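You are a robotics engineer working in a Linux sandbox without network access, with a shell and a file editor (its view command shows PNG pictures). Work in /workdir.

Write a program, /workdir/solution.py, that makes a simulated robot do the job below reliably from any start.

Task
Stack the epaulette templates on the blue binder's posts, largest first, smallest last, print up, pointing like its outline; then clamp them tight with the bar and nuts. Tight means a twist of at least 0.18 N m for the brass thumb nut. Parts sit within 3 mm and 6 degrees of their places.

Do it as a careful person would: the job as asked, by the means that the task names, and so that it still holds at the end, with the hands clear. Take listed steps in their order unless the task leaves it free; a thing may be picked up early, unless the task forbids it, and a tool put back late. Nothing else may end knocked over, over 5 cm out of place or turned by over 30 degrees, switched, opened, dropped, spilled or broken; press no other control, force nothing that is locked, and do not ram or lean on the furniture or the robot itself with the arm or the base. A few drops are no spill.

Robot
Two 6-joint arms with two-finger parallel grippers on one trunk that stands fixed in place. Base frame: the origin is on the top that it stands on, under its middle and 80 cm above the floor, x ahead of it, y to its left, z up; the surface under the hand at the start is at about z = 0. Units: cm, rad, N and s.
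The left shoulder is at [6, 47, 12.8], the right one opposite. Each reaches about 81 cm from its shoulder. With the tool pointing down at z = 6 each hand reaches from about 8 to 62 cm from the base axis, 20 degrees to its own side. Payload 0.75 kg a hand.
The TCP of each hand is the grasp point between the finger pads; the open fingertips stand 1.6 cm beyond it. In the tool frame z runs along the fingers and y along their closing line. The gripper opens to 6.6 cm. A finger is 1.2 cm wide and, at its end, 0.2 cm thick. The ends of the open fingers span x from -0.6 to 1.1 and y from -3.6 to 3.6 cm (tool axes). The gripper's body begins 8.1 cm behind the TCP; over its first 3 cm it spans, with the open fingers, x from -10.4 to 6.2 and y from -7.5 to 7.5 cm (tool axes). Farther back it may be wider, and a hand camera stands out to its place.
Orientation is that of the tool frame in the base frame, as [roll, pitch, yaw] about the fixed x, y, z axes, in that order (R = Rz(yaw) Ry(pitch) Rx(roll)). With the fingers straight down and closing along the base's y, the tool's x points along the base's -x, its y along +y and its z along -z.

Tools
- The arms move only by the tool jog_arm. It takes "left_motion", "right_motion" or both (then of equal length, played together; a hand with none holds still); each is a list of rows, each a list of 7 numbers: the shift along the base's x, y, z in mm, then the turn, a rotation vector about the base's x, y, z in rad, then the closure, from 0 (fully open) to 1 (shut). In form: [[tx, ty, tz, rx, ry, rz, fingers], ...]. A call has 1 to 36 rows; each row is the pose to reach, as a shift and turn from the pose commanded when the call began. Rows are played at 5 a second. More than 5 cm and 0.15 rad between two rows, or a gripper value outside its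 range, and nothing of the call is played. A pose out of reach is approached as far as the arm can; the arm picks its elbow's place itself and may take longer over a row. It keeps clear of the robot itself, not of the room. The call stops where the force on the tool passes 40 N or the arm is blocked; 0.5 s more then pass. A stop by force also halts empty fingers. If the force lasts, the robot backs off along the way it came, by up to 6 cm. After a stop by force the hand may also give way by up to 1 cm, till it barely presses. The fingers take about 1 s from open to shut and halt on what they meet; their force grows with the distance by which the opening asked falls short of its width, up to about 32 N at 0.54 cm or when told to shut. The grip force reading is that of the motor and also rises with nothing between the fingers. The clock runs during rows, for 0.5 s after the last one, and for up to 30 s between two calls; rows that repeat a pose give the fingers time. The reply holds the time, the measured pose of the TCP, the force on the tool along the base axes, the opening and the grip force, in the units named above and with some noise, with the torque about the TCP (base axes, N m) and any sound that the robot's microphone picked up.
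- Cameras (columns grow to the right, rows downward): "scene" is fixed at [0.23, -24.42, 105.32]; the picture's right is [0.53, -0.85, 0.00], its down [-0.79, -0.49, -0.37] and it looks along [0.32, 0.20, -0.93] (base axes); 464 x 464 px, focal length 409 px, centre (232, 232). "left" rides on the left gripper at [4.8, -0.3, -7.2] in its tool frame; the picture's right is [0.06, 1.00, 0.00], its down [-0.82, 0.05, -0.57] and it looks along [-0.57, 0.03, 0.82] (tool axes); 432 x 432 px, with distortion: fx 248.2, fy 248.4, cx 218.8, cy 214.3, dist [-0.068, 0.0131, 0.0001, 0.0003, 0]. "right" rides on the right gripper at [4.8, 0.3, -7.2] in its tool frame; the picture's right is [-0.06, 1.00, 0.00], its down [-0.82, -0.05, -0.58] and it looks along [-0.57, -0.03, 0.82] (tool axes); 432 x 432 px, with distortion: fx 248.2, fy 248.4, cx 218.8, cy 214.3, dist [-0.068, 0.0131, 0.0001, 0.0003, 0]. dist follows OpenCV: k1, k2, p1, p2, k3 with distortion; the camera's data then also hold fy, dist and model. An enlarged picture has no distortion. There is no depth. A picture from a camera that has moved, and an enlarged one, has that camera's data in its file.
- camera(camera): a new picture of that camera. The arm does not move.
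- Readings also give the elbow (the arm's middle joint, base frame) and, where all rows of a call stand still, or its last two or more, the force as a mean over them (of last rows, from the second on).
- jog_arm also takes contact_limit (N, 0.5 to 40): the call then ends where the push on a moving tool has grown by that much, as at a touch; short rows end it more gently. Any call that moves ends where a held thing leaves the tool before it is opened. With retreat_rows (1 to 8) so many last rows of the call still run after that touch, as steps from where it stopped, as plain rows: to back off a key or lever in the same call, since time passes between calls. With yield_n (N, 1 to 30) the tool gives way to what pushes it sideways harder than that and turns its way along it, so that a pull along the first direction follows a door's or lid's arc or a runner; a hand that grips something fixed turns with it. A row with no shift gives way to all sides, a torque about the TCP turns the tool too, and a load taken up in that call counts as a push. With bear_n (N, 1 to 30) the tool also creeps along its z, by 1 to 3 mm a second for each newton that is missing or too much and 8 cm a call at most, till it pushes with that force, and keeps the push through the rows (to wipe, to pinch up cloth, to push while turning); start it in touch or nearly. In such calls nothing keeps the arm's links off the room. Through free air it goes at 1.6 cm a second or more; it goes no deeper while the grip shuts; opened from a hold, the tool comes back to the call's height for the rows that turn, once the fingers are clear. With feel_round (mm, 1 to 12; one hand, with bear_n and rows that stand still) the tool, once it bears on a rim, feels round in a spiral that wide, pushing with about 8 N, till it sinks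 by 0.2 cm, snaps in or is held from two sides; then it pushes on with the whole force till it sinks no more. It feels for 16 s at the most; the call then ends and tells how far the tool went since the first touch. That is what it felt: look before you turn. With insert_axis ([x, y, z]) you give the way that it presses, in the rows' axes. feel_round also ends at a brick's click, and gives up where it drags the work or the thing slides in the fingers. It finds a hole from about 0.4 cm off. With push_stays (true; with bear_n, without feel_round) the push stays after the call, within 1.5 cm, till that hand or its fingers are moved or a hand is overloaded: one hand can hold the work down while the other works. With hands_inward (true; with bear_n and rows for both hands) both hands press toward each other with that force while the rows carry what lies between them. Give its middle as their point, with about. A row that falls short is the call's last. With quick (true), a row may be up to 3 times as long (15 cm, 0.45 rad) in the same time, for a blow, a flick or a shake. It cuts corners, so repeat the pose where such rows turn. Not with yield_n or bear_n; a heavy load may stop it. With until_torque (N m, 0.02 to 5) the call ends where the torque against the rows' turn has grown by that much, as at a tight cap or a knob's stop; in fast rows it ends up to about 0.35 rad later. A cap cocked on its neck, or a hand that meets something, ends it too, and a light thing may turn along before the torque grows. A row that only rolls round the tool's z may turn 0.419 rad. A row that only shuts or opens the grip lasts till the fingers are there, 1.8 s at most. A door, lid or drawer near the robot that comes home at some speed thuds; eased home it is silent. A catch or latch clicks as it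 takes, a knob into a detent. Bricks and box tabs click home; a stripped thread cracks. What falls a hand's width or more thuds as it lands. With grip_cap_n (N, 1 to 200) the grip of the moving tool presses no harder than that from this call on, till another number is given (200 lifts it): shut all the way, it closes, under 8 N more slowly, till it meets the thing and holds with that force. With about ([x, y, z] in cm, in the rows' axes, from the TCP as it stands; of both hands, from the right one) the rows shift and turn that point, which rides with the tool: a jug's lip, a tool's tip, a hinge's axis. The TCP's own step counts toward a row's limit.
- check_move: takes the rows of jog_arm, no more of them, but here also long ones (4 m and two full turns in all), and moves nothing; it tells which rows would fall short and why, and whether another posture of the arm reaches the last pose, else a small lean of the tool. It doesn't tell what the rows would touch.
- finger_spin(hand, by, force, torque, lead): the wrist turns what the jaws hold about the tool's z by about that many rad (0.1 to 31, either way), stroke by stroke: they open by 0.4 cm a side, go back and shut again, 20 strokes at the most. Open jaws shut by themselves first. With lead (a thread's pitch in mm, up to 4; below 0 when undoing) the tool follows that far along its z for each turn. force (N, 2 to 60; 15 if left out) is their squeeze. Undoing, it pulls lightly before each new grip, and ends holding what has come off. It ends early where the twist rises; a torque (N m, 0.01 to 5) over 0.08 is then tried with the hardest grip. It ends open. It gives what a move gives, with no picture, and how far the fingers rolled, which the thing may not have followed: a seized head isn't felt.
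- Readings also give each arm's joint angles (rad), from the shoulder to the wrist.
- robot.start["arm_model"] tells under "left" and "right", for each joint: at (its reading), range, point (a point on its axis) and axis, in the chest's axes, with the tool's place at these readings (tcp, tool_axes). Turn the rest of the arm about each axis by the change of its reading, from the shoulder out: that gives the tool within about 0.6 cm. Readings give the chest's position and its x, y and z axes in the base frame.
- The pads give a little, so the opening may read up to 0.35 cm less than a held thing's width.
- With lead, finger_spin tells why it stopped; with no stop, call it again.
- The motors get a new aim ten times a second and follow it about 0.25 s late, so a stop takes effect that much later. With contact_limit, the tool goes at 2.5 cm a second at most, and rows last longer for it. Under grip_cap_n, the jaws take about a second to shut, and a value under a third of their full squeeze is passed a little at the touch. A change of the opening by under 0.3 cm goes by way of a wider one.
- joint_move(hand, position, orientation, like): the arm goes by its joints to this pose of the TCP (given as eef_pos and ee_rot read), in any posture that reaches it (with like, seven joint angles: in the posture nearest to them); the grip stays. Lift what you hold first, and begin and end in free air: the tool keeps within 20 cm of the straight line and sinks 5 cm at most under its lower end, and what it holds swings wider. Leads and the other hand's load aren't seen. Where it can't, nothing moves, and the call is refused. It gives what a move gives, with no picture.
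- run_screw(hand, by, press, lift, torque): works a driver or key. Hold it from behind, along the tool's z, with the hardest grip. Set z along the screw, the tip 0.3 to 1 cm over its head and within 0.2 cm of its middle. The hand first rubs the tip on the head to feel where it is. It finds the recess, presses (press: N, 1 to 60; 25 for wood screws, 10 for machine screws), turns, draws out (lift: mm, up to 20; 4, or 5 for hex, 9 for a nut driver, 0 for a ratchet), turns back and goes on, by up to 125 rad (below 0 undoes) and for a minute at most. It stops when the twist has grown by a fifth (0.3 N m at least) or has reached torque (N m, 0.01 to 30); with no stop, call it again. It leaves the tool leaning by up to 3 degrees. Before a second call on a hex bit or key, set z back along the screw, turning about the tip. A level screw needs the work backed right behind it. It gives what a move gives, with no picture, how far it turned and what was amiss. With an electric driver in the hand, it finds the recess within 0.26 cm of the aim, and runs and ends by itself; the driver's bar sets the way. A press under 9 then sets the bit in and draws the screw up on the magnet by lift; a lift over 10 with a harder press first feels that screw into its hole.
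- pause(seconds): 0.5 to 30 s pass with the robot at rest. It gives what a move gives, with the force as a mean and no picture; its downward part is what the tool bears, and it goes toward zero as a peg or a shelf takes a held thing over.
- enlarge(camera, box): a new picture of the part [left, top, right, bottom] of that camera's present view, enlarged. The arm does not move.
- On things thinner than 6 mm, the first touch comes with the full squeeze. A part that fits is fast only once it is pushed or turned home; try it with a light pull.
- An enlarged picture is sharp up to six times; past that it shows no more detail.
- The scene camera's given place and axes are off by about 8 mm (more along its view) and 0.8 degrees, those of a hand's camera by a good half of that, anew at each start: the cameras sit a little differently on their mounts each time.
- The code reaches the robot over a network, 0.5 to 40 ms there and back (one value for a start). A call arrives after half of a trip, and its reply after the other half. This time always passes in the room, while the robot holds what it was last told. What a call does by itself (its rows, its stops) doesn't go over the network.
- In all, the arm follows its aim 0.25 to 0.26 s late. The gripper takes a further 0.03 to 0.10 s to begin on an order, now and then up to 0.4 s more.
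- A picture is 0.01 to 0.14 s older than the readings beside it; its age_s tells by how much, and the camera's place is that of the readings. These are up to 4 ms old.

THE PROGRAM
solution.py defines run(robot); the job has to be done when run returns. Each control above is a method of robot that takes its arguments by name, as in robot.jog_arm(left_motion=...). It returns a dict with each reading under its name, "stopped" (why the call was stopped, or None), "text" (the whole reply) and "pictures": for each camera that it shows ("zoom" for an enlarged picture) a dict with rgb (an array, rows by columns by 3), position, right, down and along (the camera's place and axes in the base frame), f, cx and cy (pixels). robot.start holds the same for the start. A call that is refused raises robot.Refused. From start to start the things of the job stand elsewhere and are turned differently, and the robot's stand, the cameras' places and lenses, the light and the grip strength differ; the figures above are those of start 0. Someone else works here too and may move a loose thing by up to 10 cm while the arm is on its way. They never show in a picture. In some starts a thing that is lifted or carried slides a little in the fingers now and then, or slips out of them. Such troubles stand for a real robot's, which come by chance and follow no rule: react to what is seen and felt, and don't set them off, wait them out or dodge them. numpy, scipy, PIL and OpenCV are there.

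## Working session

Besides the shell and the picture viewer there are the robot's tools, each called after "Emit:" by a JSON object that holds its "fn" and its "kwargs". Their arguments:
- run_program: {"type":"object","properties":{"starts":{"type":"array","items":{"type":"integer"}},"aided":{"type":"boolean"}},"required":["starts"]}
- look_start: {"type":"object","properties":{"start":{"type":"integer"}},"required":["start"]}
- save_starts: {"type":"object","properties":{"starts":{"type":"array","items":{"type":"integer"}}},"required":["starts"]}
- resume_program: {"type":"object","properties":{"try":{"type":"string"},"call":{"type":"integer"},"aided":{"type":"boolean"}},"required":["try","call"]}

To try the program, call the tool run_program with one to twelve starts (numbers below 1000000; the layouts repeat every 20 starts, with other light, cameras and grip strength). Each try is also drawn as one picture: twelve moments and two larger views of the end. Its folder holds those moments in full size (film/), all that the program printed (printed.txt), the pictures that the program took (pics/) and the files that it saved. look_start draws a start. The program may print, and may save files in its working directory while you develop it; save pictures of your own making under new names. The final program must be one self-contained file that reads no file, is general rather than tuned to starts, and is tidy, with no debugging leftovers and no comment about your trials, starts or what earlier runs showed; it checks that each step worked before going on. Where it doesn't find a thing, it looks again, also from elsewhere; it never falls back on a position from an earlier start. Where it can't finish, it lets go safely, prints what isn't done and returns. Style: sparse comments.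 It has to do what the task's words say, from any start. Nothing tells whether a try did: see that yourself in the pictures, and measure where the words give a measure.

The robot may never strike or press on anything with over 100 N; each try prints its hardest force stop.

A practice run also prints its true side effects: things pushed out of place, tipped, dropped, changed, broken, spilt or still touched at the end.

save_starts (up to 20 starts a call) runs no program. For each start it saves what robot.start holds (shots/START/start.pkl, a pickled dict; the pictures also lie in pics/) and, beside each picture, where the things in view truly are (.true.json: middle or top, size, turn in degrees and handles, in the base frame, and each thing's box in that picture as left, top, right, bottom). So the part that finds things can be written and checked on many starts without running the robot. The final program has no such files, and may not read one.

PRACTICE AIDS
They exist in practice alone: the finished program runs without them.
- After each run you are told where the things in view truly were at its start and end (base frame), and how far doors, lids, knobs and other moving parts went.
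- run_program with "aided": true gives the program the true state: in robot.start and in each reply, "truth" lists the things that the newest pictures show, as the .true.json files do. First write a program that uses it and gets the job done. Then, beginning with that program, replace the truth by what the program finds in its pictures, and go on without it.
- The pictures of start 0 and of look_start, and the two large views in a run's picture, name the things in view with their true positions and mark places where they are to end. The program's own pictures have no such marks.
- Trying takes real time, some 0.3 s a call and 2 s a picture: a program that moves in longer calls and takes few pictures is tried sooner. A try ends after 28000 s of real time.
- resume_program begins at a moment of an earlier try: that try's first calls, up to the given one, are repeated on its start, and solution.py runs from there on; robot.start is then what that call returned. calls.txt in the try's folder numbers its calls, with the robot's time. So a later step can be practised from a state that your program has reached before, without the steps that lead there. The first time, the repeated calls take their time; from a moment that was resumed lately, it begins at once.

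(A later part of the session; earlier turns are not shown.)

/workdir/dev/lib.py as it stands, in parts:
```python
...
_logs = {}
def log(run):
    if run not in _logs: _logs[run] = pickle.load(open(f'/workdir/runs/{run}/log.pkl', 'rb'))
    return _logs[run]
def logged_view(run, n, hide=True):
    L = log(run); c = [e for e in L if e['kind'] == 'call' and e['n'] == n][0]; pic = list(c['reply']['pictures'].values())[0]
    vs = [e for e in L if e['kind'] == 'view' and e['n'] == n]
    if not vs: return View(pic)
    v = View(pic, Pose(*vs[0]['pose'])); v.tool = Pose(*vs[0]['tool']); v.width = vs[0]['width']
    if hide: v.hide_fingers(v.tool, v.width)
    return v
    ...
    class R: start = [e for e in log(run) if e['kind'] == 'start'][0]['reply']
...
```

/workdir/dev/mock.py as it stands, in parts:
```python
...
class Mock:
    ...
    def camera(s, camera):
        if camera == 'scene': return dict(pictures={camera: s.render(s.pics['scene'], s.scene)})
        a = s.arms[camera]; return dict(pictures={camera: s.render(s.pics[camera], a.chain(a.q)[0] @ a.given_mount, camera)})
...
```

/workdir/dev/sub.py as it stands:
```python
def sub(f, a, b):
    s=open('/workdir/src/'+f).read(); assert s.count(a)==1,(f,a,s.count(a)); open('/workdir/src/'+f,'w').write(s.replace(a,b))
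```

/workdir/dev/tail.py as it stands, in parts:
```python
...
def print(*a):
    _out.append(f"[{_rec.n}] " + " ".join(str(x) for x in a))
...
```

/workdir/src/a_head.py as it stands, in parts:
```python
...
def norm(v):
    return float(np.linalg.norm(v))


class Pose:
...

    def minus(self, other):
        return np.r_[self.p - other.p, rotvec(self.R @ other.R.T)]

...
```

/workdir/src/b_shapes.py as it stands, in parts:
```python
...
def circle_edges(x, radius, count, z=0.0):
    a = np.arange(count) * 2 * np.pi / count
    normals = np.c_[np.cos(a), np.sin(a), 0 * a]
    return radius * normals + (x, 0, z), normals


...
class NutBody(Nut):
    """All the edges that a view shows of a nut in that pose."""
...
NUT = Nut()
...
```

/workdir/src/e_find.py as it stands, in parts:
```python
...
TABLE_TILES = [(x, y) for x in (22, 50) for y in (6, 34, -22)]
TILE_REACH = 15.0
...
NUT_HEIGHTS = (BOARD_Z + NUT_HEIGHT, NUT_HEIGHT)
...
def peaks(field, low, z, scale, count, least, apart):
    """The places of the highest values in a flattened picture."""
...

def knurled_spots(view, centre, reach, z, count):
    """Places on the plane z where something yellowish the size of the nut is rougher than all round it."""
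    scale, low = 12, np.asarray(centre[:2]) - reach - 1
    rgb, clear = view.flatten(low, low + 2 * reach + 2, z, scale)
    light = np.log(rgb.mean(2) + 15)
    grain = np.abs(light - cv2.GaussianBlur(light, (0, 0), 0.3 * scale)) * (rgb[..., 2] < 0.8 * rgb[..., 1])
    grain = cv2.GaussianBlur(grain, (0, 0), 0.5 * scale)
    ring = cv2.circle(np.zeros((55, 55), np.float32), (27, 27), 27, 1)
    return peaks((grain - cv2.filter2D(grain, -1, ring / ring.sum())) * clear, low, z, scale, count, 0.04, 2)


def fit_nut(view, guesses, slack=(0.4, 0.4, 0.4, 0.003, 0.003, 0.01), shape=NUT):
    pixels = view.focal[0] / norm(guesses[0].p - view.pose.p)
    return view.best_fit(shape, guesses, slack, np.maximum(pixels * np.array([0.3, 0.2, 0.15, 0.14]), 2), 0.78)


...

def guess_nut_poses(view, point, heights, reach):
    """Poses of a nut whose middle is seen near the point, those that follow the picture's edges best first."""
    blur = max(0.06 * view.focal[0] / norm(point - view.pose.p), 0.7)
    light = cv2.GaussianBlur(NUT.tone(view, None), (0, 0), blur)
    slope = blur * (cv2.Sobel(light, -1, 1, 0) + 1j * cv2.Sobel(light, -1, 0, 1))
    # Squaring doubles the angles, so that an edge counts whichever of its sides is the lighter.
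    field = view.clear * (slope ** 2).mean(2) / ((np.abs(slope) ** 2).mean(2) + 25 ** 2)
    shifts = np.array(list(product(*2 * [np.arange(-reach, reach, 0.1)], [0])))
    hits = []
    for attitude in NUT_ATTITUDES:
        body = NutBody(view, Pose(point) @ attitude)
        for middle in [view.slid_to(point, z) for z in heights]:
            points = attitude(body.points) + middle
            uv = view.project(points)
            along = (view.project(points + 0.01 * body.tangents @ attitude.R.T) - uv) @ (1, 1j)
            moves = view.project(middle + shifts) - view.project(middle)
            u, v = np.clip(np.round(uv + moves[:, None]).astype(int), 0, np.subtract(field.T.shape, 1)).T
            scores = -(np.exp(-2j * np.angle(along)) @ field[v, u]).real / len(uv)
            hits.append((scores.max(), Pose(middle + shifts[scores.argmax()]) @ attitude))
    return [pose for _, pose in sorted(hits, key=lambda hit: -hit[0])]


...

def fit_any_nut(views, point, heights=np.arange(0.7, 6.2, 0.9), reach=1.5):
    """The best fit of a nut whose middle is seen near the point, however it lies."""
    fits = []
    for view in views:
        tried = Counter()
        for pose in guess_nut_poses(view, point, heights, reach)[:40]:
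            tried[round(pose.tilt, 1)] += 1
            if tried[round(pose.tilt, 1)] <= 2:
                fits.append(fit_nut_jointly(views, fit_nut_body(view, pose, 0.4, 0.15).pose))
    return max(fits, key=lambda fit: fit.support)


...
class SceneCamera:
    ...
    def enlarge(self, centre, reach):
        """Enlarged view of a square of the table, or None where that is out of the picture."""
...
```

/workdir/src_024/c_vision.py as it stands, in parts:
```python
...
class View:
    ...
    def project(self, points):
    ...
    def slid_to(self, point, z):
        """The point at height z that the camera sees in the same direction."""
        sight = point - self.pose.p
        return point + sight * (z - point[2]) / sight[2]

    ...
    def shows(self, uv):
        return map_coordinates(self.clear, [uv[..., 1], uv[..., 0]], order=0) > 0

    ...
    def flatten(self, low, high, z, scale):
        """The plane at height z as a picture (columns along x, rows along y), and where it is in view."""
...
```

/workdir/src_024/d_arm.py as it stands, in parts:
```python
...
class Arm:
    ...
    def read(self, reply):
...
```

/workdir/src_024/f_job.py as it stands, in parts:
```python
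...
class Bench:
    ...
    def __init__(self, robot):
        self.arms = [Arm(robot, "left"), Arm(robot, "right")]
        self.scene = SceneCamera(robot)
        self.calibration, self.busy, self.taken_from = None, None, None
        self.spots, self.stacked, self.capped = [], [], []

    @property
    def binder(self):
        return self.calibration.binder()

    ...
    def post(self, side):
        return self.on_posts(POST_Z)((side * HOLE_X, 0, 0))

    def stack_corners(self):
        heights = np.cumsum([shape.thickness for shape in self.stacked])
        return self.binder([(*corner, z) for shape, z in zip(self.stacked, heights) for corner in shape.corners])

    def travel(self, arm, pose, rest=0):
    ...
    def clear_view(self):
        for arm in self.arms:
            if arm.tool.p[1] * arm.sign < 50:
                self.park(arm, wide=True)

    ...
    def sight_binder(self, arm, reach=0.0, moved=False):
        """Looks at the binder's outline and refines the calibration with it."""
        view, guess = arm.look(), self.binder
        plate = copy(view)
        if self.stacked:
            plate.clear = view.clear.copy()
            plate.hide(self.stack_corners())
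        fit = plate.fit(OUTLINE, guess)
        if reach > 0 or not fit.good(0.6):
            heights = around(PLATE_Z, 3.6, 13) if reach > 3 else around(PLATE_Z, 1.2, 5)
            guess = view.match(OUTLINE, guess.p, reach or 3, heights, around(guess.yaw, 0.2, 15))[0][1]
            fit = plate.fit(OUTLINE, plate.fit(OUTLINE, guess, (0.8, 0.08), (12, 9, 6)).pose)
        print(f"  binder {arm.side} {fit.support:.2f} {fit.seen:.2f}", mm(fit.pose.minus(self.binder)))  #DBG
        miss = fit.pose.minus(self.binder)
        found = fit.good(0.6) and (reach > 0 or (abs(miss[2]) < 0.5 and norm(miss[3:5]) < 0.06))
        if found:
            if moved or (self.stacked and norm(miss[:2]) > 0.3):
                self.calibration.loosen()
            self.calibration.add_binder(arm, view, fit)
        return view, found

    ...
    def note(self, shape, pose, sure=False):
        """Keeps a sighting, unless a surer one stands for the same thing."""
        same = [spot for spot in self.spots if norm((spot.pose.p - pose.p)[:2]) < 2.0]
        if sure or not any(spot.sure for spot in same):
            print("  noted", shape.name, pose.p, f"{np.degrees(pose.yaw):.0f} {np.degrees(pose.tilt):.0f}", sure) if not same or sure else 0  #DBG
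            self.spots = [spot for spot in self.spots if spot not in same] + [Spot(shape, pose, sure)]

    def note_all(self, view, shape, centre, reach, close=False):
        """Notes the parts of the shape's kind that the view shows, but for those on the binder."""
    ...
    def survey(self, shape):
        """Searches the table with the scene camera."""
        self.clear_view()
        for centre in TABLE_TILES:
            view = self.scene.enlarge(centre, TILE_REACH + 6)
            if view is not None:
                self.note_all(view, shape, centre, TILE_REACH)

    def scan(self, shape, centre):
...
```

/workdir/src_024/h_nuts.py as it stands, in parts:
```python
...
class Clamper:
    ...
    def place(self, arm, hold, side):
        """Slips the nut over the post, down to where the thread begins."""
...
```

```bash
cd /workdir && cat dev/mock.py dev/drop.py dev/sum.py; cat /tmp/thor.py /tmp/any.py /tmp/nt.py
```

```text
# offline stand-in for smoke tests: python3 dev/mock.py START [slip=NAME:call] 
import sys, pickle, json, time
from copy import deepcopy
exec(open('/workdir/dev/lib.py').read())
class Refused(Exception): pass
class Mock:
    Refused = Refused
    def __init__(s, n, events=None):
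        s.start = pickle.load(open(f'/workdir/shots/{n}/start.pkl', 'rb'))
        s.arms = {k: Arm(s, k) for k in ('left', 'right')}
        s.cmd = {k: a.q.copy() for k, a in s.arms.items()}
        s.pics = deepcopy(s.start['pictures']); s.scene = View(s.pics['scene']).pose
        b = {0:(0,0)}
        th = truth(n); bar = [t for t in th if t['name'] == 'clamp bar'][0]['centre']
        bx, by = bar[0] + 7.5, bar[1]; s.board = (bx, by); Y = -np.pi / 2
        s.binder = level(bx + 3, by, PLATE_Z, Y)
        s.parts = {TEMPLATES[k]: level(bx + dx, by + dy, 2.1, Y) for k, (dx, dy) in enumerate([(0, 21.8), (-8, -21.8), (8, -21.8), (-8, 21.8), (8, 21.8), (0, -21.8)])}
        s.parts[BAR] = level(bx - 7.5, by, 2.5, Y)
        nuts = [t['centre'] for t in th if 'nut' in t['name']] + [[bx + 15, by + 5, .7], [bx - 3, by - 9, 1.6]]
        for i in (0, 1): s.parts[f'nut{i}'] = level(nuts[i][0], nuts[i][1], nuts[i][2] + .7)
        s.held = {}; s.t = 0; s.n = 0; s.events = events or {}; s.stack = []; s.carried = 0; s.twist = {}; s.aim = {}
    def reply(s, stopped=None, text=''):
        r = dict(t=s.t, stopped=stopped, text=text, pictures={})
        for k, a in s.arms.items():
            T = a.chain(a.q)[0]; q = np.zeros(7); q[JOINTS] = a.q
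            r.update({k + '_eef_pos': T.p, k + '_ee_rot': Rotation.from_matrix(T.R).as_euler('xyz'), k + '_joint angles': q, k + '_width': a.width,
                      k + '_force': np.zeros(3), k + '_mean force': np.zeros(3), k + '_torque': np.array([0, 0, s.twist.get(s.held[k][0], 0) if k in s.held else 0]), k + '_finger_force': 32.0 * (k in s.held)})
        return r
    def size(s, o): return (2.76, 1.4) if isinstance(o, str) else (o.width, o.thickness)
    def drop(s, k):
        o, _ = s.held.pop(k); P = s.parts[o]; l = s.binder.inv()(P.p)
        if isinstance(o, str) and min(norm(l[:2] - (x, 0)) for x in (-3, 3)) < .2: s.parts[o] = level(*P.p[:2], min(P.p[2], POST_Z + .57))
        elif not isinstance(o, str) and norm(l[:2]) < .2:
            s.stack.append(o); s.parts[o] = s.binder.raised(sum(x.thickness for x in s.stack))
        else: s.parts[o] = level(*P.p[:2], s.size(o)[1] + (.9 if abs(P.p[0] - s.board[0]) < 11.8 and abs(P.p[1] - s.board[1]) < 30.5 else 0), P.yaw)
        print('      mock: dropped', getattr(o, 'name', o), s.parts[o].p)
    def fingers(s, k, w):
        a = s.arms[k]; T = a.chain(a.q)[0]
        if k in s.held and w > s.size(s.held[k][0])[0]: s.drop(k)
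        if k not in s.held:
            for o, P in s.parts.items():
                l = T.inv()(P.p)
                if abs(l[0] - .33) < (1 if isinstance(o, str) else 3) and abs(l[1]) < 1 and -.5 < l[2] < 1.8 and w < s.size(o)[0] <= a.width + .01:
                    s.held[k] = (o, T.inv() @ P); s.carried += 1
                    if o in s.stack: s.stack.remove(o)
        a.width = s.size(s.held[k][0])[0] if k in s.held else w
    def jog_arm(s, left_motion=None, right_motion=None, **o):
        s.n += 1; s.cap = o.get('grip_cap_n', getattr(s, 'cap', 200))
        for k, rows in (('left', left_motion), ('right', right_motion)):
            if rows is None: continue
            a = s.arms[k]; O = s.aim.get(k) or a.chain(s.cmd[k])[0]; last = np.zeros(6)
            assert 1 <= len(rows) <= 36
            for r in rows:
                d = np.r_[np.array(r[:3]) / 10, r[3:6]]
                assert norm(d[:3] - last[:3]) <= 5 and norm(rotvec(turn(d[3:]) @ turn(last[3:]).T)) <= (.419 if norm(d[:3]) == 0 and norm(np.cross(d[3:], O.R[:, 2])) < 2e-2 else .15) and 0 <= r[6] <= 1, (d, last); last = d
                q = a.solve(O.nudged(d), s.cmd[k], a.chain); assert q is not None
                assert np.all(q > a.range[:, 0]) and np.all(q < a.range[:, 1]), q
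                s.aim[k] = O.nudged(d); s.cmd[k] = q; before = a.q[5]; a.q = np.clip(a.q, q - PLAY, q + PLAY); s.t += .2
                if k in s.held and isinstance(s.held[k][0], str):
                    nut = s.held[k][0]; P = s.parts[nut]; l = s.binder.inv()(P.p)
                    if min(norm(l[:2] - (x, 0)) for x in (-3, 3)) < .2 and P.p[2] < 7.6 and abs(before - a.q[5]) > .01:
                        z = P.p[2] - (before - a.q[5]) * .125 / 6.283; s.twist[nut] = min(s.twist.get(nut, 0) * (z <= 6.7) + max(6.7 - z, 0) / .125 * 6.283 * 0.8, .4)
                        s.parts[nut] = level(*s.binder((np.sign(l[0]) * 3, 0, 0))[:2], max(z, 6.7)); s.held[k] = (nut, a.chain(a.q)[0].inv() @ s.parts[nut])
                        if s.twist[nut] > o.get('until_torque', 9) + .0: s.cmd[k] = a.q.copy(); s.aim[k] = None; return s.reply('stopped: torque')
                if k in s.held: s.parts[s.held[k][0]] = a.chain(a.q)[0] @ s.held[k][1]
                s.fingers(k, 6.6 * (1 - r[6]))
                ev = s.events.get(s.carried)
                if ev and k in s.held and ev(s, k):
                    del s.events[s.carried]; a.width = 0; s.cmd[k] = a.q.copy(); s.aim[k] = None
                    return s.reply('stopped in row 1: the held thing left the tool; the commanded pose is now the measured one')
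        s.t += .5
        return s.reply()
    def joint_move(s, hand, position, orientation, like):
        a = s.arms[hand]; s.cmd[hand] = a.solve(Pose(position, Rotation.from_euler('xyz', orientation).as_matrix()), np.array(like)[JOINTS], a.chain); s.aim[hand] = None
        a.q = np.clip(a.q, s.cmd[hand] - PLAY, s.cmd[hand] + PLAY); return s.reply()
    def check_move(s, **k): return dict(text='every row is in reach')
    def pause(s, seconds): return s.reply()
    def finger_spin(s, hand, by, force=15, torque=None, lead=0):
        a = s.arms[hand]; s.fingers(hand, 0); text = 'rolled'
        if hand in s.held:
            o = s.held[hand][0]; P = s.parts[o]; dz = min(by / 2 / np.pi * lead / 10, P.p[2] - 6.7)
            s.cmd[hand] = a.solve(a.chain(s.cmd[hand])[0].raised(-dz), s.cmd[hand], a.chain); a.q = a.solve(a.chain(a.q)[0].raised(-dz), a.q, a.chain)
            s.held.pop(hand); s.parts[o] = P.raised(-dz); text = MOCK_SPIN(by, P.p[2] - dz < 6.701, torque)
        a.width = 3.6
        return s.reply(text=text)
    def render(s, pic, pose, k=None):
        pic = dict(pic, position=pose.p, right=pose.R[:, 0], down=pose.R[:, 1], along=pose.R[:, 2]); v = View(pic, pose)
        n = pic['rgb'].shape[0]; im = np.full((2 * n, 2 * n, 3), (50, 35, 32), np.uint8)
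        def uv(P, close=True):
            P = np.asarray(P, float); Q = np.roll(P, -1, 0); P = np.concatenate([np.linspace(a, b, 12 if len(P) < 10 else 1, endpoint=False) for a, b in zip(P, Q)])
            return np.round((v.project(P) * 2 + .5) * 16).astype(np.int32)
        def poly(P, c): cv2.fillPoly(im, [uv(P)], c, cv2.LINE_8, 4)
        z0 = lambda c, z=0: np.c_[c, np.full(len(c), z)]
        poly(level(*s.board, .9)(z0(rectangle(11.8, 30.5))), (140, 105, 70)); poly(s.binder(z0(PLATE.corners)), (70, 100, 160))
        cv2.polylines(im, [uv(s.binder(z0(OUTLINE.corners)))], True, (230, 230, 230), max(1, int(.22 * 2 * v.focal[0] / norm(pose.p - s.binder.p))), cv2.LINE_8, 4)
        for o, P in sorted(s.parts.items(), key=lambda x: x[1].p[2]):
            if isinstance(o, str):
                for z in np.linspace(-1, 0, 8): poly(P(circle_edges(0, NUT_RADIUS, 32, z)[0]), (120, 90, 35) if z < 0 else (215, 170, 70))
                poly(P(circle_edges(0, NUT_BORE, 20)[0]), (35, 25, 15))
            else:
                poly(P(z0(o.corners)), (200, 205, 215) if o is BAR else (245, 220, 130))
                if o is not BAR and P.R[2, 2] > 0: [poly(P(z0(rectangle(*c[2:] * .4 + .1) + (c[:2] - .5) * (2.4, 1.2))), (50, 50, 60)) for c in np.random.RandomState(TEMPLATES.index(o)).rand(5, 4)]; cv2.polylines(im, [uv(P(z0(o.mark.corners)))], True, (120, 100, 60), 2, cv2.LINE_8, 4)
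                for x in (-3, 3): poly(P(circle_edges(x, .45, 20)[0]), (50, 35, 25))
        if k:
            a = s.arms[k]
            for side in (-1, 1):
                c = finger_contour(a.width, side); poly(a.chain(a.q)[0](np.r_[[c[1] + 2.2 * (c[0] - c[1])], c[1:4], [c[3] + 3 * (c[4] - c[3])], [(0, 9 * side, -4)]]), (15, 15, 15))
        pic['rgb'] = np.clip(cv2.GaussianBlur(cv2.resize(im, (n, n), interpolation=cv2.INTER_AREA), (0, 0), .6) + np.random.normal(0, 2, (n, n, 3)), 0, 255).astype(np.uint8)
        s.last = pic['rgb']; return pic
    def camera(s, camera):
        if camera == 'scene': return dict(pictures={camera: s.render(s.pics['scene'], s.scene)})
        a = s.arms[camera]; return dict(pictures={camera: s.render(s.pics[camera], a.chain(a.q)[0] @ a.given_mount, camera)})
    def enlarge(s, camera, box):
        p = dict(s.pics[camera]); n = p['rgb'].shape[0]; g = n / max(box[2] - box[0], box[3] - box[1])
        p.update(f=p['f'] * g, fy=None, dist=None, cx=(p['cx'] - box[0]) * g, cy=(p['cy'] - box[1]) * g)
        a = s.arms.get(camera)
        return dict(pictures={'zoom': s.render(p, a.chain(a.q)[0] @ a.given_mount if a else s.scene, camera if a else None)})
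MOCK_SPIN = lambda by, tight, torque: 'tight' if tight else 'rolled'
def slip(height, d=(0, 0, 0)):
    def ev(m, k):
        o = m.held[k][0]
        if m.parts[o].p[2] > height:
            m.parts[o] = m.parts[o].nudged(np.array([d[0], d[1], 0, 0, 0, d[2]])); m.drop(k); return True
    return ev
if __name__ == '__main__':
    m = Mock(int(sys.argv[1]), eval(sys.argv[2]) if len(sys.argv) > 2 else None); t = time.time()
    try: run(m)
    finally: cv2.imwrite('/tmp/mock.png', m.last[..., ::-1])
    print('done', m.t, time.time() - t, [o.name for o in m.stack], [m.parts[f'nut{i}'].p for i in (0, 1)])


# ---- development only: lets go of each part once on its way, to practise finding it again
_rng = np.random.RandomState(0)
_pass, _dropped = Stacker.pass_tips, set()
def _scatter(arm, above, wide):
    _rng.seed(int(abs(arm.tool.p[0] * 1e6)) % 99991)
    top = arm.above(arm.tool, above.p[2])
    if _rng.rand() < 0.7:
        pose = arm.tool.raised(_rng.uniform(3, 7)).nudged(np.r_[_rng.normal(0, wide, 2), 0, 0, 0, _rng.normal(0, .15)])
        arm.go(arm.tool.raised(2))
    else:
        arm.go(top); pose = top.nudged(_rng.uniform(0.15, 0.8) * above.minus(top))
    if not arm.reaches(pose): pose = top
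    arm.go(pose)
    arm.grip(min(6.6, arm.width + 1))
    print("DROP at", pose.p)
    raise Trouble("dropped on purpose")
def _drop(self, arm, shape, hold):
    if shape in _dropped: return _pass(self, arm, shape, hold)
    _dropped.add(shape)
    _scatter(arm, self.tool_for(shape, hold, POST_Z + 2.0), 1.4)
Stacker.pass_tips = _drop
_stack = Stacker.stack
def _stack2(self, shape):
    try: _stack(self, shape)
    except Trouble as t: print("FAILED", t); self.bench.let_go()
Stacker.stack = _stack2
_place = Clamper.place
def _place2(self, arm, hold, side):
    if side in _dropped: return _place(self, arm, hold, side)
    _dropped.add(side)
    _scatter(arm, self.turn_at_post(arm, self.bench.post(side), hold).raised(2.4) @ hold.inv(), 1.0)
Clamper.place = _place2
Clamper.screw = lambda *a: None
import sys, glob, re, numpy as np
for d in sorted(glob.glob(f'/workdir/runs/{sys.argv[1]}*')):
    try: L = open(d + '/out.txt').read().split('\n')
    except FileNotFoundError: print(d, 'no out'); continue
    steps = [l for l in L if '== ' in l]
    print(d.split('/')[-1], '| last:', steps[-1] if steps else '', '| calls', re.findall(r'\[(\d+)\]', '\n'.join(l[:7] for l in L))[-1])
    step = ''; tw = []
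    for i, l in enumerate(L):
        if '== ' in l: step = l.split('== ')[1].rsplit(' ', 1)[0].split(' the ')[-1]
        v = re.search(r'held (\S+) (\S+) \[(.*)\]', l)
        if v:
            x = np.array(v.group(3).split(), float)
            if np.abs(x[:3]).max() > 3 or np.abs(x[3:]).max() > 5 or float(v.group(1)) < .62: print('   ', step, l[:100])
        if re.search('TROUBLE|Stopped|Traceback|Error|could not', l): print('   ', step, l[:150])
        if 'twists' in l and float(l.split()[2]) > .15: tw.append(l.split()[2] + '@' + l.split(']')[2].split()[0])
    n = lambda k: sum(k in l for l in L)
    print('    twists', *tw, 'holes', n(' holes '), 'nutpost', n('nut on post'), 'strokes', n(' stroke '), 'sights', n(' sight '))
exec(open('/workdir/dev/lib.py').read())
import os
for r in sys.argv[1:]:
    run='024_start'+r; d='/workdir/runs/'+run; out=open(d+'/out.txt').read(); n0=int([l for l in out.split('\n') if 'put on the' in l and '==' in l][-1][1:].split(']')[0]); seen=set()
    for e in log(run)[::-1]:
        if e['kind']=='call' and e['n']>n0 and e['name']=='enlarge' and e['args']['box'][2]-e['args']['box'][0]>120:
            v=logged_view(run,e['n']); T=e['reply']['truth']; T=T['things'] if isinstance(T,dict) else T
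            c=v.pose.p; ray=v.pose.R@np.r_[(np.array(v.rgb.shape[1::-1])/2-v.centre)/v.focal,1]; mid=c+ray*(1.5-c[2])/ray[2]
            centre=min(TABLE_TILES,key=lambda t:norm(t-mid[:2]))
            if centre in seen: continue
            seen.add(centre); t0=time.time(); res=[]
            for p in knurled_spots(v,centre,15,1.8,8):
                f=fit_any_nut([v],p,[1.8],1.0); m=f.pose(NUT_MIDDLE)
                near=[t for t in T if 'nut' in t['name'] and norm(v.slid_to(np.array(t['centre']),m[2])-m)<4.5]
                if f.support>.55 or near: res.append(f"{f.support:.2f}/{np.degrees(f.pose.tilt):.0f}"+(f"(TRUE {near[0]['tilt']} z{near[0]['centre'][2]})" if near else f'@{m[0]:.0f},{m[1]:.0f}'))
            print(r,e['n'],centre,f'{time.time()-t0:.0f}s',*res)
    _logs.clear()
exec(open('/workdir/dev/lib.py').read())
import re,os
def pairs(run):
    far=None
    for l in open(f'/workdir/runs/{run}/out.txt'):
        m=re.match(r'\[(\d+)\]   nut (\S+) \S+ \[(.*?)\] (\d+)',l)
        if m: far=(int(m[1]),np.array(m[3].split(),float),int(m[4]))
        m=re.match(r'\[(\d+)\]   near (\S+)',l)
        if m: yield far,int(m[1]),float(m[2])
if __name__=='__main__':
  for pat in sys.argv[1:]:
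    for d in sorted(glob.glob('/workdir/runs/'+pat)):
        run=os.path.basename(d)
        for (n0,p,tilt),n,sup in pairs(run):
            if sup<.9 or tilt:
                t=time.time(); print(run,n,'far',p,tilt,'near',sup,end=' '); fit_any_nut([logged_view(run,n0),logged_view(run,n)],p+NUT_MIDDLE)
        _logs.clear()
exec(open('/workdir/dev/lib.py').read())
def nut_truth(run, n):
    L = log(run)
    for e in L:
        if e['kind']=='call' and e['n']>=n and 'truth' in e['reply']:
            t=e['reply']['truth']
            return e['n'], t
def crop(run, n, p, r=3.2, size=300):
    v = logged_view(run, n, False)
    u = v.project(np.array(p,float)); s = v.focal[0]/norm(np.array(p)-v.pose.p)*r
    M = np.array([[size/2/s,0,size/2-u[0]*size/2/s],[0,size/2/s,size/2-u[1]*size/2/s]])
    im = cv2.warpAffine(v.rgb.clip(0,255).astype(np.uint8)[...,::-1].copy(), M, (size,size), flags=cv2.INTER_CUBIC)
    cv2.putText(im,f'{run[4:]}:{n}',(3,12),0,.45,(0,255,0)); return im
if __name__=='__main__':
    for run,n in (('024_start59',675),('024_start60',645),('024_start62',650),('024_start62',701),('024_start45',563)):
        k,t=nut_truth(run,n); t = t['things'] if isinstance(t,dict) else t
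        print(run,k,[{a:b for a,b in x.items() if a!='box'} for x in t if 'nut' in x['name']])
    for run in ('024_start60','024_start62'):
        print(run,[(e['n'],e['name'],e['args'].get('camera'),[x['centre'] for x in (e['reply']['truth']['things'] if isinstance(e['reply']['truth'],dict) else e['reply']['truth']) if 'nut' in x['name']]) for e in log(run) if e['kind']=='call' and e['n']>640 and 'truth' in e['reply']])
```

```bash
cd /workdir && cat > /tmp/chg.py <<'EOF'
exec(open('/workdir/dev/lib.py').read())
import os
def changed_spots(view, before, centre, reach, z, count):
    scale, low = 6, np.asarray(centre[:2]) - reach - 1
    (new, clear), (old, _) = (v.flatten(low, low + 2 * reach + 2, z, scale) for v in (view, before))
    change = cv2.GaussianBlur(np.log((new + 25) / (old + 25)), (0, 0), 0.8)
    change = np.linalg.norm(change - np.median(change, (0, 1)), axis=2)
    f = cv2.GaussianBlur(change, (0, 0), 0.8 * scale) * clear
    return f
for r in sys.argv[1:]:
    run='024_start'+r; d='/workdir/runs/'+run; out=open(d+'/out.txt').read(); n0=int([l for l in out.split('\n') if 'put on the' in l and '==' in l][0][1:].split(']')[0]); first={}; last={}
    for e in log(run):
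        if e['kind']=='call' and e['n']>n0 and e['name']=='enlarge' and e['args']['box'][2]-e['args']['box'][0]>120:
            v=logged_view(run,e['n']); T=e['reply']['truth']; T=T['things'] if isinstance(T,dict) else T
            c=v.pose.p; ray=v.pose.R@np.r_[(np.array(v.rgb.shape[1::-1])/2-v.centre)/v.focal,1]; mid=c+ray*(1.5-c[2])/ray[2]
            centre=min(TABLE_TILES,key=lambda t:norm(t-mid[:2]))
            first.setdefault(centre,(v,T)); last[centre]=(v,T)
    ims=[]
    for centre in TABLE_TILES:
        if centre not in first: continue
        f=changed_spots(last[centre][0],first[centre][0],centre,15,1.8,4)
        ims.append((f.clip(0,.5)*510).astype(np.uint8))
        P=[]
        for _ in range(4):
            _,top,_,s=cv2.minMaxLoc(f); cv2.circle(f,s,18,0.,-1)
            if top>.06: P.append(f"{top:.2f}@{np.array(centre)-16+np.array(s)/6}")
        print(r,centre,*P,'| was',[t['centre'] for t in first[centre][1] if 'nut' in t['name']],'now',[t['centre'] for t in last[centre][1] if 'nut' in t['name']])
    cv2.imwrite(f'/tmp/chg{r}.png',np.hstack(ims)); _logs.clear()
EOF
python3 /tmp/chg.py 45 59 60 61 62 78 63 64; python3 -c "
import cv2,numpy as np
cv2.imwrite('/tmp/chg.png',np.vstack([cv2.resize(cv2.imread(f'/tmp/chg{r}.png'),(1152,192)) for r in (45,59,60,61,62,78)]))"
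```

```text
45 (22, 6) 0.70@[32.33  6.33] 0.53@[28.33 -0.33] 0.18@[21.83  8.17] 0.15@[31.33  3.5 ] | was [[37.4, 22.0, 1.6], [26.6, -0.1, 1.6]] now [[37.4, 22.0, 1.6], [31.3, 7.1, 3.4]]
45 (22, 34) 0.07@[10.83 39.33] 0.07@[35.5  48.33] 0.07@[25.  44.5] | was [[37.4, 22.0, 1.6], [26.6, -0.1, 1.6]] now [[37.4, 22.0, 1.6], [31.3, 7.1, 3.4]]
45 (22, -22) | was [[37.4, 22.0, 1.6], [26.6, -0.1, 1.6]] now [[37.4, 22.0, 1.6], [31.3, 7.1, 3.4]]
45 (50, 6) | was [[37.4, 22.0, 1.6], [26.6, -0.1, 1.6]] now [[37.4, 22.0, 1.6], [31.3, 7.1, 3.4]]
59 (22, 6) 0.79@[23.  0.] 0.63@[36.5  13.83] 0.10@[34.17 11.83] 0.09@[37.5  16.67] | was [[50.1, 22.2, 0.7], [21.5, -1.0, 1.6]] now [[49.9, 9.6, 0.7], [34.5, 12.0, 6.7]]
59 (22, 34) 0.06@[35.33 18.  ] | was [[50.1, 22.2, 0.7], [21.5, -1.0, 1.6]] now [[49.9, 9.6, 0.7], [34.5, 12.0, 6.7]]
59 (22, -22) | was [[50.1, 22.2, 0.7], [21.5, -1.0, 1.6]] now [[49.9, 9.6, 0.7], [34.5, 12.0, 6.7]]
59 (50, 6) 0.81@[51.   10.67] 0.65@[36.67 13.83] 0.17@[50.33 21.83] 0.12@[39.67 14.  ] | was [[50.1, 22.2, 0.7], [21.5, -1.0, 1.6]] now [[49.9, 9.6, 0.7], [34.5, 12.0, 6.7]]
59 (50, 34) 0.71@[51.17 23.17] 0.12@[48.33 22.17] 0.08@[49.5  25.67] 0.06@[50.67 20.17] | was [[50.1, 22.2, 0.7], [21.5, -1.0, 1.6]] now [[49.9, 9.6, 0.7], [34.5, 12.0, 6.7]]
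59 (50, -22) | was [[50.1, 22.2, 0.7], [21.5, -1.0, 1.6]] now [[49.9, 9.6, 0.7], [34.5, 12.0, 6.7]]
60 (22, 6) 0.80@[31.5  17.17] 0.71@[21.    1.67] 0.20@[34.5  17.33] 0.14@[28.5  17.67] | was [[45.3, 23.6, 0.7], [20.5, 2.4, 1.6]] now [[44.8, 22.7, 1.4], [29.5, 17.0, 6.7]]
60 (22, 34) 0.41@[32. 18.] 0.12@[29.   18.17] 0.08@[ 7.33 49.83] 0.07@[30.5  20.83] | was [[45.3, 23.6, 0.7], [20.5, 2.4, 1.6]] now [[44.8, 22.7, 1.4], [29.5, 17.0, 6.7]]
60 (22, -22) | was [[45.3, 23.6, 0.7], [20.5, 2.4, 1.6]] now [[44.8, 22.7, 1.4], [29.5, 17.0, 6.7]]
60 (50, 6) 0.39@[46.17 21.83] 0.19@[43.17 21.67] 0.15@[34.   17.17] | was [[45.3, 23.6, 0.7], [20.5, 2.4, 1.6]] now [[44.8, 22.7, 1.4], [29.5, 17.0, 6.7]]
60 (50, 34) 0.77@[46.33 23.  ] 0.21@[43.83 21.33] 0.12@[46.67 20.  ] | was [[45.3, 23.6, 0.7], [20.5, 2.4, 1.6]] now [[44.8, 22.7, 1.4], [29.5, 17.0, 6.7]]
60 (50, -22) | was [[45.3, 23.6, 0.7], [20.5, 2.4, 1.6]] now [[44.8, 22.7, 1.4], [29.5, 17.0, 6.7]]
61 (22, 6) 0.66@[20.17 -8.  ] 0.58@[28.67  3.83] 0.14@[ 22.5 -10. ] 0.11@[23. -7.] | was [[52.6, 11.5, 0.7], [20.2, -8.6, 1.6]] now [[52.6, 11.5, 0.7], [27.9, 3.5, 1.6]]
61 (22, 34) | was [[52.6, 11.5, 0.7], [20.2, -8.6, 1.6]] now [[52.6, 11.5, 0.7], [27.9, 3.5, 1.6]]
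61 (22, -22) 0.66@[20.17 -8.  ] 0.14@[22.67 -6.33] 0.11@[22.67 -9.67] | was [[52.6, 11.5, 0.7], [20.2, -8.6, 1.6]] now [[52.6, 11.5, 0.7], [27.9, 3.5, 1.6]]
61 (50, 6) | was [[52.6, 11.5, 0.7], [20.2, -8.6, 1.6]] now [[52.6, 11.5, 0.7], [27.9, 3.5, 1.6]]
61 (50, 34) | was [[52.6, 11.5, 0.7], [20.2, -8.6, 1.6]] now [[52.6, 11.5, 0.7], [27.9, 3.5, 1.6]]
61 (50, -22) | was [[52.6, 11.5, 0.7], [20.2, -8.6, 1.6]] now [[52.6, 11.5, 0.7], [27.9, 3.5, 1.6]]
62 (22, 6) 0.64@[30.67 15.17] 0.55@[27.5  21.83] 0.18@[29.17 19.33] 0.16@[17.17 13.  ] | was [[48.9, 31.3, 0.7], [30.5, 19.9, 1.6]] now [[34.6, 12.1, 6.7], [24.4, 27.2, 2.3]]
62 (22, 34) 0.51@[27.67 21.5 ] 0.50@[21.17 29.33] 0.12@[22.83 26.83] 0.12@[29.33 19.  ] | was [[48.9, 31.3, 0.7], [30.5, 19.9, 1.6]] now [[34.6, 12.1, 6.7], [24.4, 27.2, 2.3]]
62 (22, -22) | was [[48.9, 31.3, 0.7], [30.5, 19.9, 1.6]] now [[34.6, 12.1, 6.7], [24.4, 27.2, 2.3]]
62 (50, 6) 0.09@[53.33 -5.  ] 0.08@[60.67  4.67] | was [[48.9, 31.3, 0.7], [30.5, 19.9, 1.6]] now [[34.6, 12.1, 6.7], [24.4, 27.2, 2.3]]
78 (22, 6) 0.62@[26.17 -2.  ] 0.34@[35.17 12.  ] 0.07@[29. -1.] 0.07@[23.67 -3.67] | was [[44.0, 16.4, 1.1], [25.6, -1.4, 1.6]] now [[39.9, 8.4, 1.6], [34.5, 12.0, 6.7]]
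78 (22, 34) 0.06@[35.   18.83] | was [[44.0, 16.4, 1.1], [25.6, -1.4, 1.6]] now [[39.9, 8.4, 1.6], [34.5, 12.0, 6.7]]
78 (22, -22) | was [[44.0, 16.4, 1.1], [25.6, -1.4, 1.6]] now [[39.9, 8.4, 1.6], [34.5, 12.0, 6.7]]
78 (50, 6) 0.67@[40.17  7.5 ] 0.49@[44.17 15.5 ] 0.40@[34.   11.67] 0.17@[36.5  13.33] | was [[44.0, 16.4, 1.1], [25.6, -1.4, 1.6]] now [[39.9, 8.4, 1.6], [34.5, 12.0, 6.7]]
78 (50, 34) 0.07@[34. 18.] 0.06@[44. 18.] | was [[44.0, 16.4, 1.1], [25.6, -1.4, 1.6]] now [[39.9, 8.4, 1.6], [34.5, 12.0, 6.7]]
78 (50, -22) | was [[44.0, 16.4, 1.1], [25.6, -1.4, 1.6]] now [[39.9, 8.4, 1.6], [34.5, 12.0, 6.7]]
63 (22, 6) 0.47@[31.17 18.33] 0.31@[31.17 12.  ] 0.15@[17.  11.5] 0.14@[30.67 21.33] | was [[38.2, 20.6, 1.6], [15.9, 23.8, 1.6]] now [[29.5, 11.1, 6.7], [29.5, 17.1, 6.7]]
63 (22, 34) 0.46@[31.17 18.  ] 0.36@[18.17 24.  ] 0.10@[32.83 20.5 ] 0.08@[18. 21.] | was [[38.2, 20.6, 1.6], [15.9, 23.8, 1.6]] now [[39.0, 20.6, 1.2], [29.5, 17.1, 6.7]]
63 (22, -22) | was [[38.2, 20.6, 1.6], [15.9, 23.8, 1.6]] now [[39.0, 20.6, 1.2], [29.5, 17.1, 6.7]]
63 (50, 6) 0.89@[40.67 21.83] 0.21@[39.   19.33] 0.13@[42.17 19.17] 0.10@[34.83 20.33] | was [[38.2, 20.6, 1.6], [15.9, 23.8, 1.6]] now [[39.0, 20.6, 1.2], [29.5, 17.1, 6.7]]
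64 (22, 6) 0.61@[36.67  3.83] 0.55@[14.83 -5.33] 0.34@[28.67  9.  ] 0.21@[35.    1.33] | was [[37.0, 2.2, 1.6], [15.7, -6.2, 1.6]] now [[37.3, 2.8, 1.6], [29.5, 7.0, 6.7]]
64 (22, 34) | was [[37.0, 2.2, 1.6], [15.7, -6.2, 1.6]] now [[37.3, 2.8, 1.6], [29.5, 7.0, 6.7]]
64 (22, -22) 0.34@[15.   -6.17] | was [[37.0, 2.2, 1.6], [15.7, -6.2, 1.6]] now [[37.3, 2.8, 1.6], [29.5, 7.0, 6.7]]
64 (50, 6) 0.66@[36.  3.] 0.16@[37.    5.83] 0.08@[34.    0.67] | was [[37.0, 2.2, 1.6], [15.7, -6.2, 1.6]] now [[37.3, 2.8, 1.6], [29.5, 7.0, 6.7]]
64 (50, 34) | was [[37.0, 2.2, 1.6], [15.7, -6.2, 1.6]] now [[37.3, 2.8, 1.6], [29.5, 7.0, 6.7]]
64 (50, -22) | was [[37.0, 2.2, 1.6], [15.7, -6.2, 1.6]] now [[37.3, 2.8, 1.6], [29.5, 7.0, 6.7]]
```

View /tmp/chg.png

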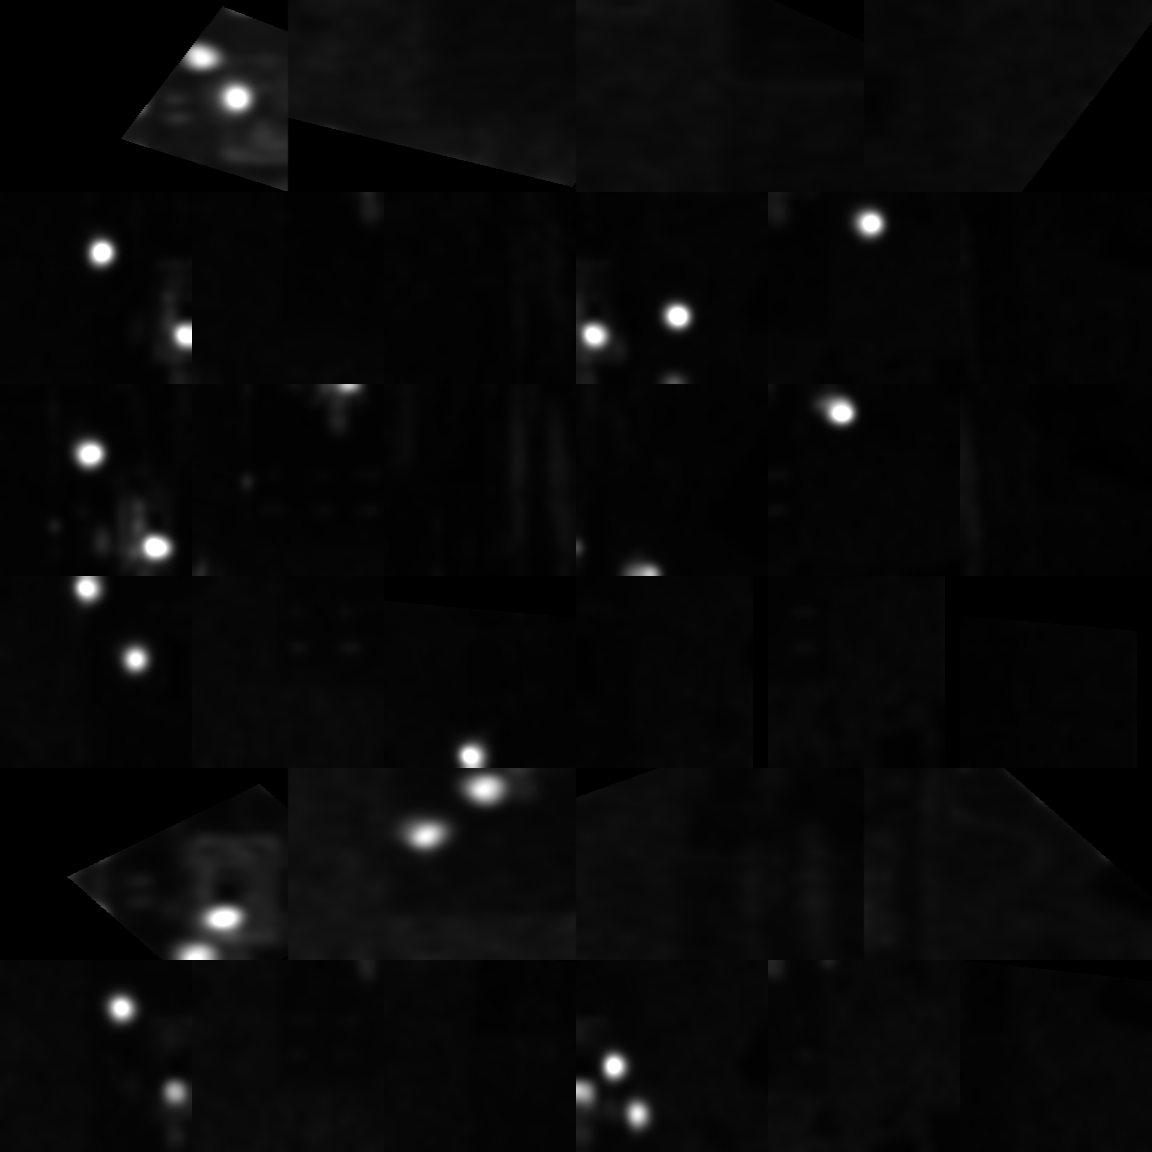

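```bash
cd /workdir && cat > /tmp/kn.py <<'EOF'
exec(open('/workdir/dev/lib.py').read())
import os,re
def T_of(run,n):
    for e in log(run):
        if e['kind']=='call' and e['n']==n:
            T=e['reply']['truth']; T=T['things'] if isinstance(T,dict) else T
            return [t for t in T if 'nut' in t['name']]
for r in (45,59,60,61,62,63,64,66,69,72,74,78):
    run=f'024_start{r}'; out=open(f'/workdir/runs/{run}/out.txt').read(); n0=int([l for l in out.split('\n') if 'put on the' in l and '==' in l][0][1:].split(']')[0]); res=[]
    for e in log(run):
        if e['kind']=='view' and e['n']>n0 and e['tool'][0][2]>8 and e['width']>6:
            v=logged_view(run,e['n'])
            for t in T_of(run,e['n']):
                c=np.array(t['centre'])
                if c[2]<5 and norm(c-v.pose.p)<24 and v.shows(v.project(c[None]+circle_edges(0,1.5,8)[0])).all():
                    P=list(knurled_spots(v,c+(1.5,-1,0),4,1.4,3)); d=[norm(v.slid_to(p,c[2])-c) for p in P]
                    res.append(f"{t['tilt']}:"+'/'.join(f'{x:.1f}' for x in d[:1 if d and d[0]<1.2 else 3]))
    print(r,*res); _logs.clear()
EOF
python3 /tmp/kn.py
```

```text
45 0:0.3 54:0.2 54:0.2 54:0.2 54:0.1 54:0.1
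59 0:0.4 0:0.3 0:0.7 0:0.9 180:0.9 180:0.4 180:0.4 180:0.4
60 0:6.1/5.6/7.6 0:5.9/5.3/5.5 0:0.2 90:0.2
61 0:0.4 180:0.4 180:0.4 180:0.4 180:0.4 180:0.4
62 0:0.4 0:0.4 90:2.0/0.3/5.4 0:0.2 90:5.6/2.5/0.5
63 0:0.7 0:0.6 0:0.4 47:0.9
64 0:0.6 0:0.2 0:0.5 0:4.5/0.5/5.9 0:0.6 0:0.5
66 0:0.1 0:0.2 0:0.2 0:0.2
69 0:0.2 0:0.4 0:5.5/4.7/1.9 37:3.9/0.8/7.1
72 0:0.5 0:0.5 0:0.6 0:0.5
74 0:0.5 0:0.7 0:6.0/0.4/6.4 0:0.7 0:4.2/7.4/0.5 0:5.1/7.6/6.0
78 0:0.4 0:0.3 44:0.4 180:0.1 180:0.4 180:0.3 180:0.5 180:0.5 180:0.4 180:0.4 180:0.5 180:0.4 180:0.2 180:0.5
```

```bash
cd /workdir && cp -r src src_pre025 && cat > /tmp/ed1.py <<'EOF'
exec(open('/workdir/dev/sub.py').read())
s=open('/workdir/src/e_find.py').read()
a=s.index('def knurled_spots'); b=s.index('def fit_nut(view')
s=s[:a]+'''def changed_spots(view, before, centre, reach, z):
    """Places on the plane z where something the size of the nut has come or gone."""
    scale, low = 6, np.asarray(centre[:2]) - reach - 3
    (new, clear), (old, _) = (v.flatten(low, low + 2 * reach + 6, z, scale) for v in (view, before))
    change = cv2.GaussianBlur(np.log((new + 25) / (old + 25)), (0, 0), 0.8)
    change = np.linalg.norm(change - np.median(change, (0, 1)), axis=2)
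    points = peaks(cv2.GaussianBlur(change, (0, 0), 0.8 * scale) * clear, low, z, scale, 5, 0.25, 3)
    return [point for point in points if np.abs(point[:2] - centre[:2]).max() < reach]


'''+s[b:]
open('/workdir/src/e_find.py','w').write(s)
sub('e_find.py','''def guess_nut_poses(view, point, heights, reach):
    """Poses of a nut whose middle is seen near the point, those that follow the picture's edges best first."""
    blur = max(0.06 * view.focal[0] / norm(point - view.pose.p), 0.7)''','''def guess_nut_poses(view, middles):
    """Poses of a nut near one of these points, those that follow the picture's edges best first."""
    blur = max(0.06 * view.focal[0] / norm(middles[0] - view.pose.p), 0.7)''')
sub('e_find.py','[np.arange(-reach, reach, 0.1)]','[np.arange(-1.5, 1.5, 0.1)]')
sub('e_find.py','''NutBody(view, Pose(point) @ attitude)
        for middle in [view.slid_to(point, z) for z in heights]:''','''NutBody(view, Pose(middles[0]) @ attitude)
        for middle in middles:''')
sub('e_find.py','''def fit_any_nut(views, point, heights=np.arange(0.7, 6.2, 0.9), reach=1.5):
    """The best fit of a nut whose middle is seen near the point, however it lies."""
    fits = []
    for view in views:
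        tried = Counter()
        for pose in guess_nut_poses(view, point, heights, reach)[:40]:''','''def fit_any_nut(views, point, seen_in):
    """The best fit of a nut, however it lies, near the sight on which one view showed that point."""
    middles, fits = [seen_in.slid_to(point, z) for z in np.arange(0.7, 6.2, 0.9)], []
    for view in views:
        tried = Counter()
        for pose in guess_nut_poses(view, middles)[:40]:''')
sub('a_head.py','''    def minus(self, other):''','''    def aimed(self, axis):
        """Turned by the least that lays its z along the axis."""
        return Pose(self.p, Rotation.align_vectors([axis], [self.R[:, 2]])[0].as_matrix() @ self.R)

    def minus(self, other):''')
sub('f_job.py','''        self.spots, self.stacked, self.capped = [], [], []
''','''        self.spots, self.stacked, self.capped = [], [], []
        self.first_views = {}
''')
sub('f_job.py','''    def stack_corners(self):
        heights = np.cumsum([shape.thickness for shape in self.stacked])
        return self.binder([(*corner, z) for shape, z in zip(self.stacked, heights) for corner in shape.corners])
''','''    def stack_edges(self):
        heights = np.cumsum([shape.thickness for shape in self.stacked])
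        return self.binder([(*point[:2], z) for shape, z in zip(self.stacked, heights)
                            for point in (*shape.corners, *shape.points[::4])])
''')
sub('f_job.py','self.stack_corners()','self.stack_edges()')
sub('f_job.py','''        """Searches the table with the scene camera."""
        self.clear_view()
        for centre in TABLE_TILES:
            view = self.scene.enlarge(centre, TILE_REACH + 6)
            if view is not None:
                self.note_all(view, shape, centre, TILE_REACH)
''','''        """Searches the table with the scene camera. A fallen nut may show only as a change in the picture."""
        self.clear_view()
        changes = []
        for centre in TABLE_TILES:
            view = self.scene.enlarge(centre, TILE_REACH + 6)
            if view is not None:
                self.note_all(view, shape, centre, TILE_REACH)
                if shape is NUT:
                    before = self.first_views.setdefault(centre, view)
                    changes += changed_spots(view, before, centre, TILE_REACH, np.mean(NUT_HEIGHTS))
        for point in changes:
            known = [spot.pose.p for spot in self.spots] + [self.post(side) for side in self.capped]
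            if all(norm(self.scene.whole.slid_to(point, place[2]) - place) > 2.5 for place in known):
                self.note(NUT, Pose(point))
''')
EOF
python3 /tmp/ed1.py; python3 -c "
import scipy; print(scipy.__version__)
from scipy.spatial.transform import Rotation as R
print(R.align_vectors([[0,0,1]],[[0,.1,1]])[0].as_rotvec(), R.align_vectors([[0,0,1]],[[0,0,-1]])[0].as_rotvec(), R.align_vectors([[0,0,1]],[[0,0,1]])[0].as_rotvec())"
```

```text
1.16.1
[0.09966865 0.         0.        ] [ 0.         -3.14159265  0.        ] [0. 0. 0.]
```

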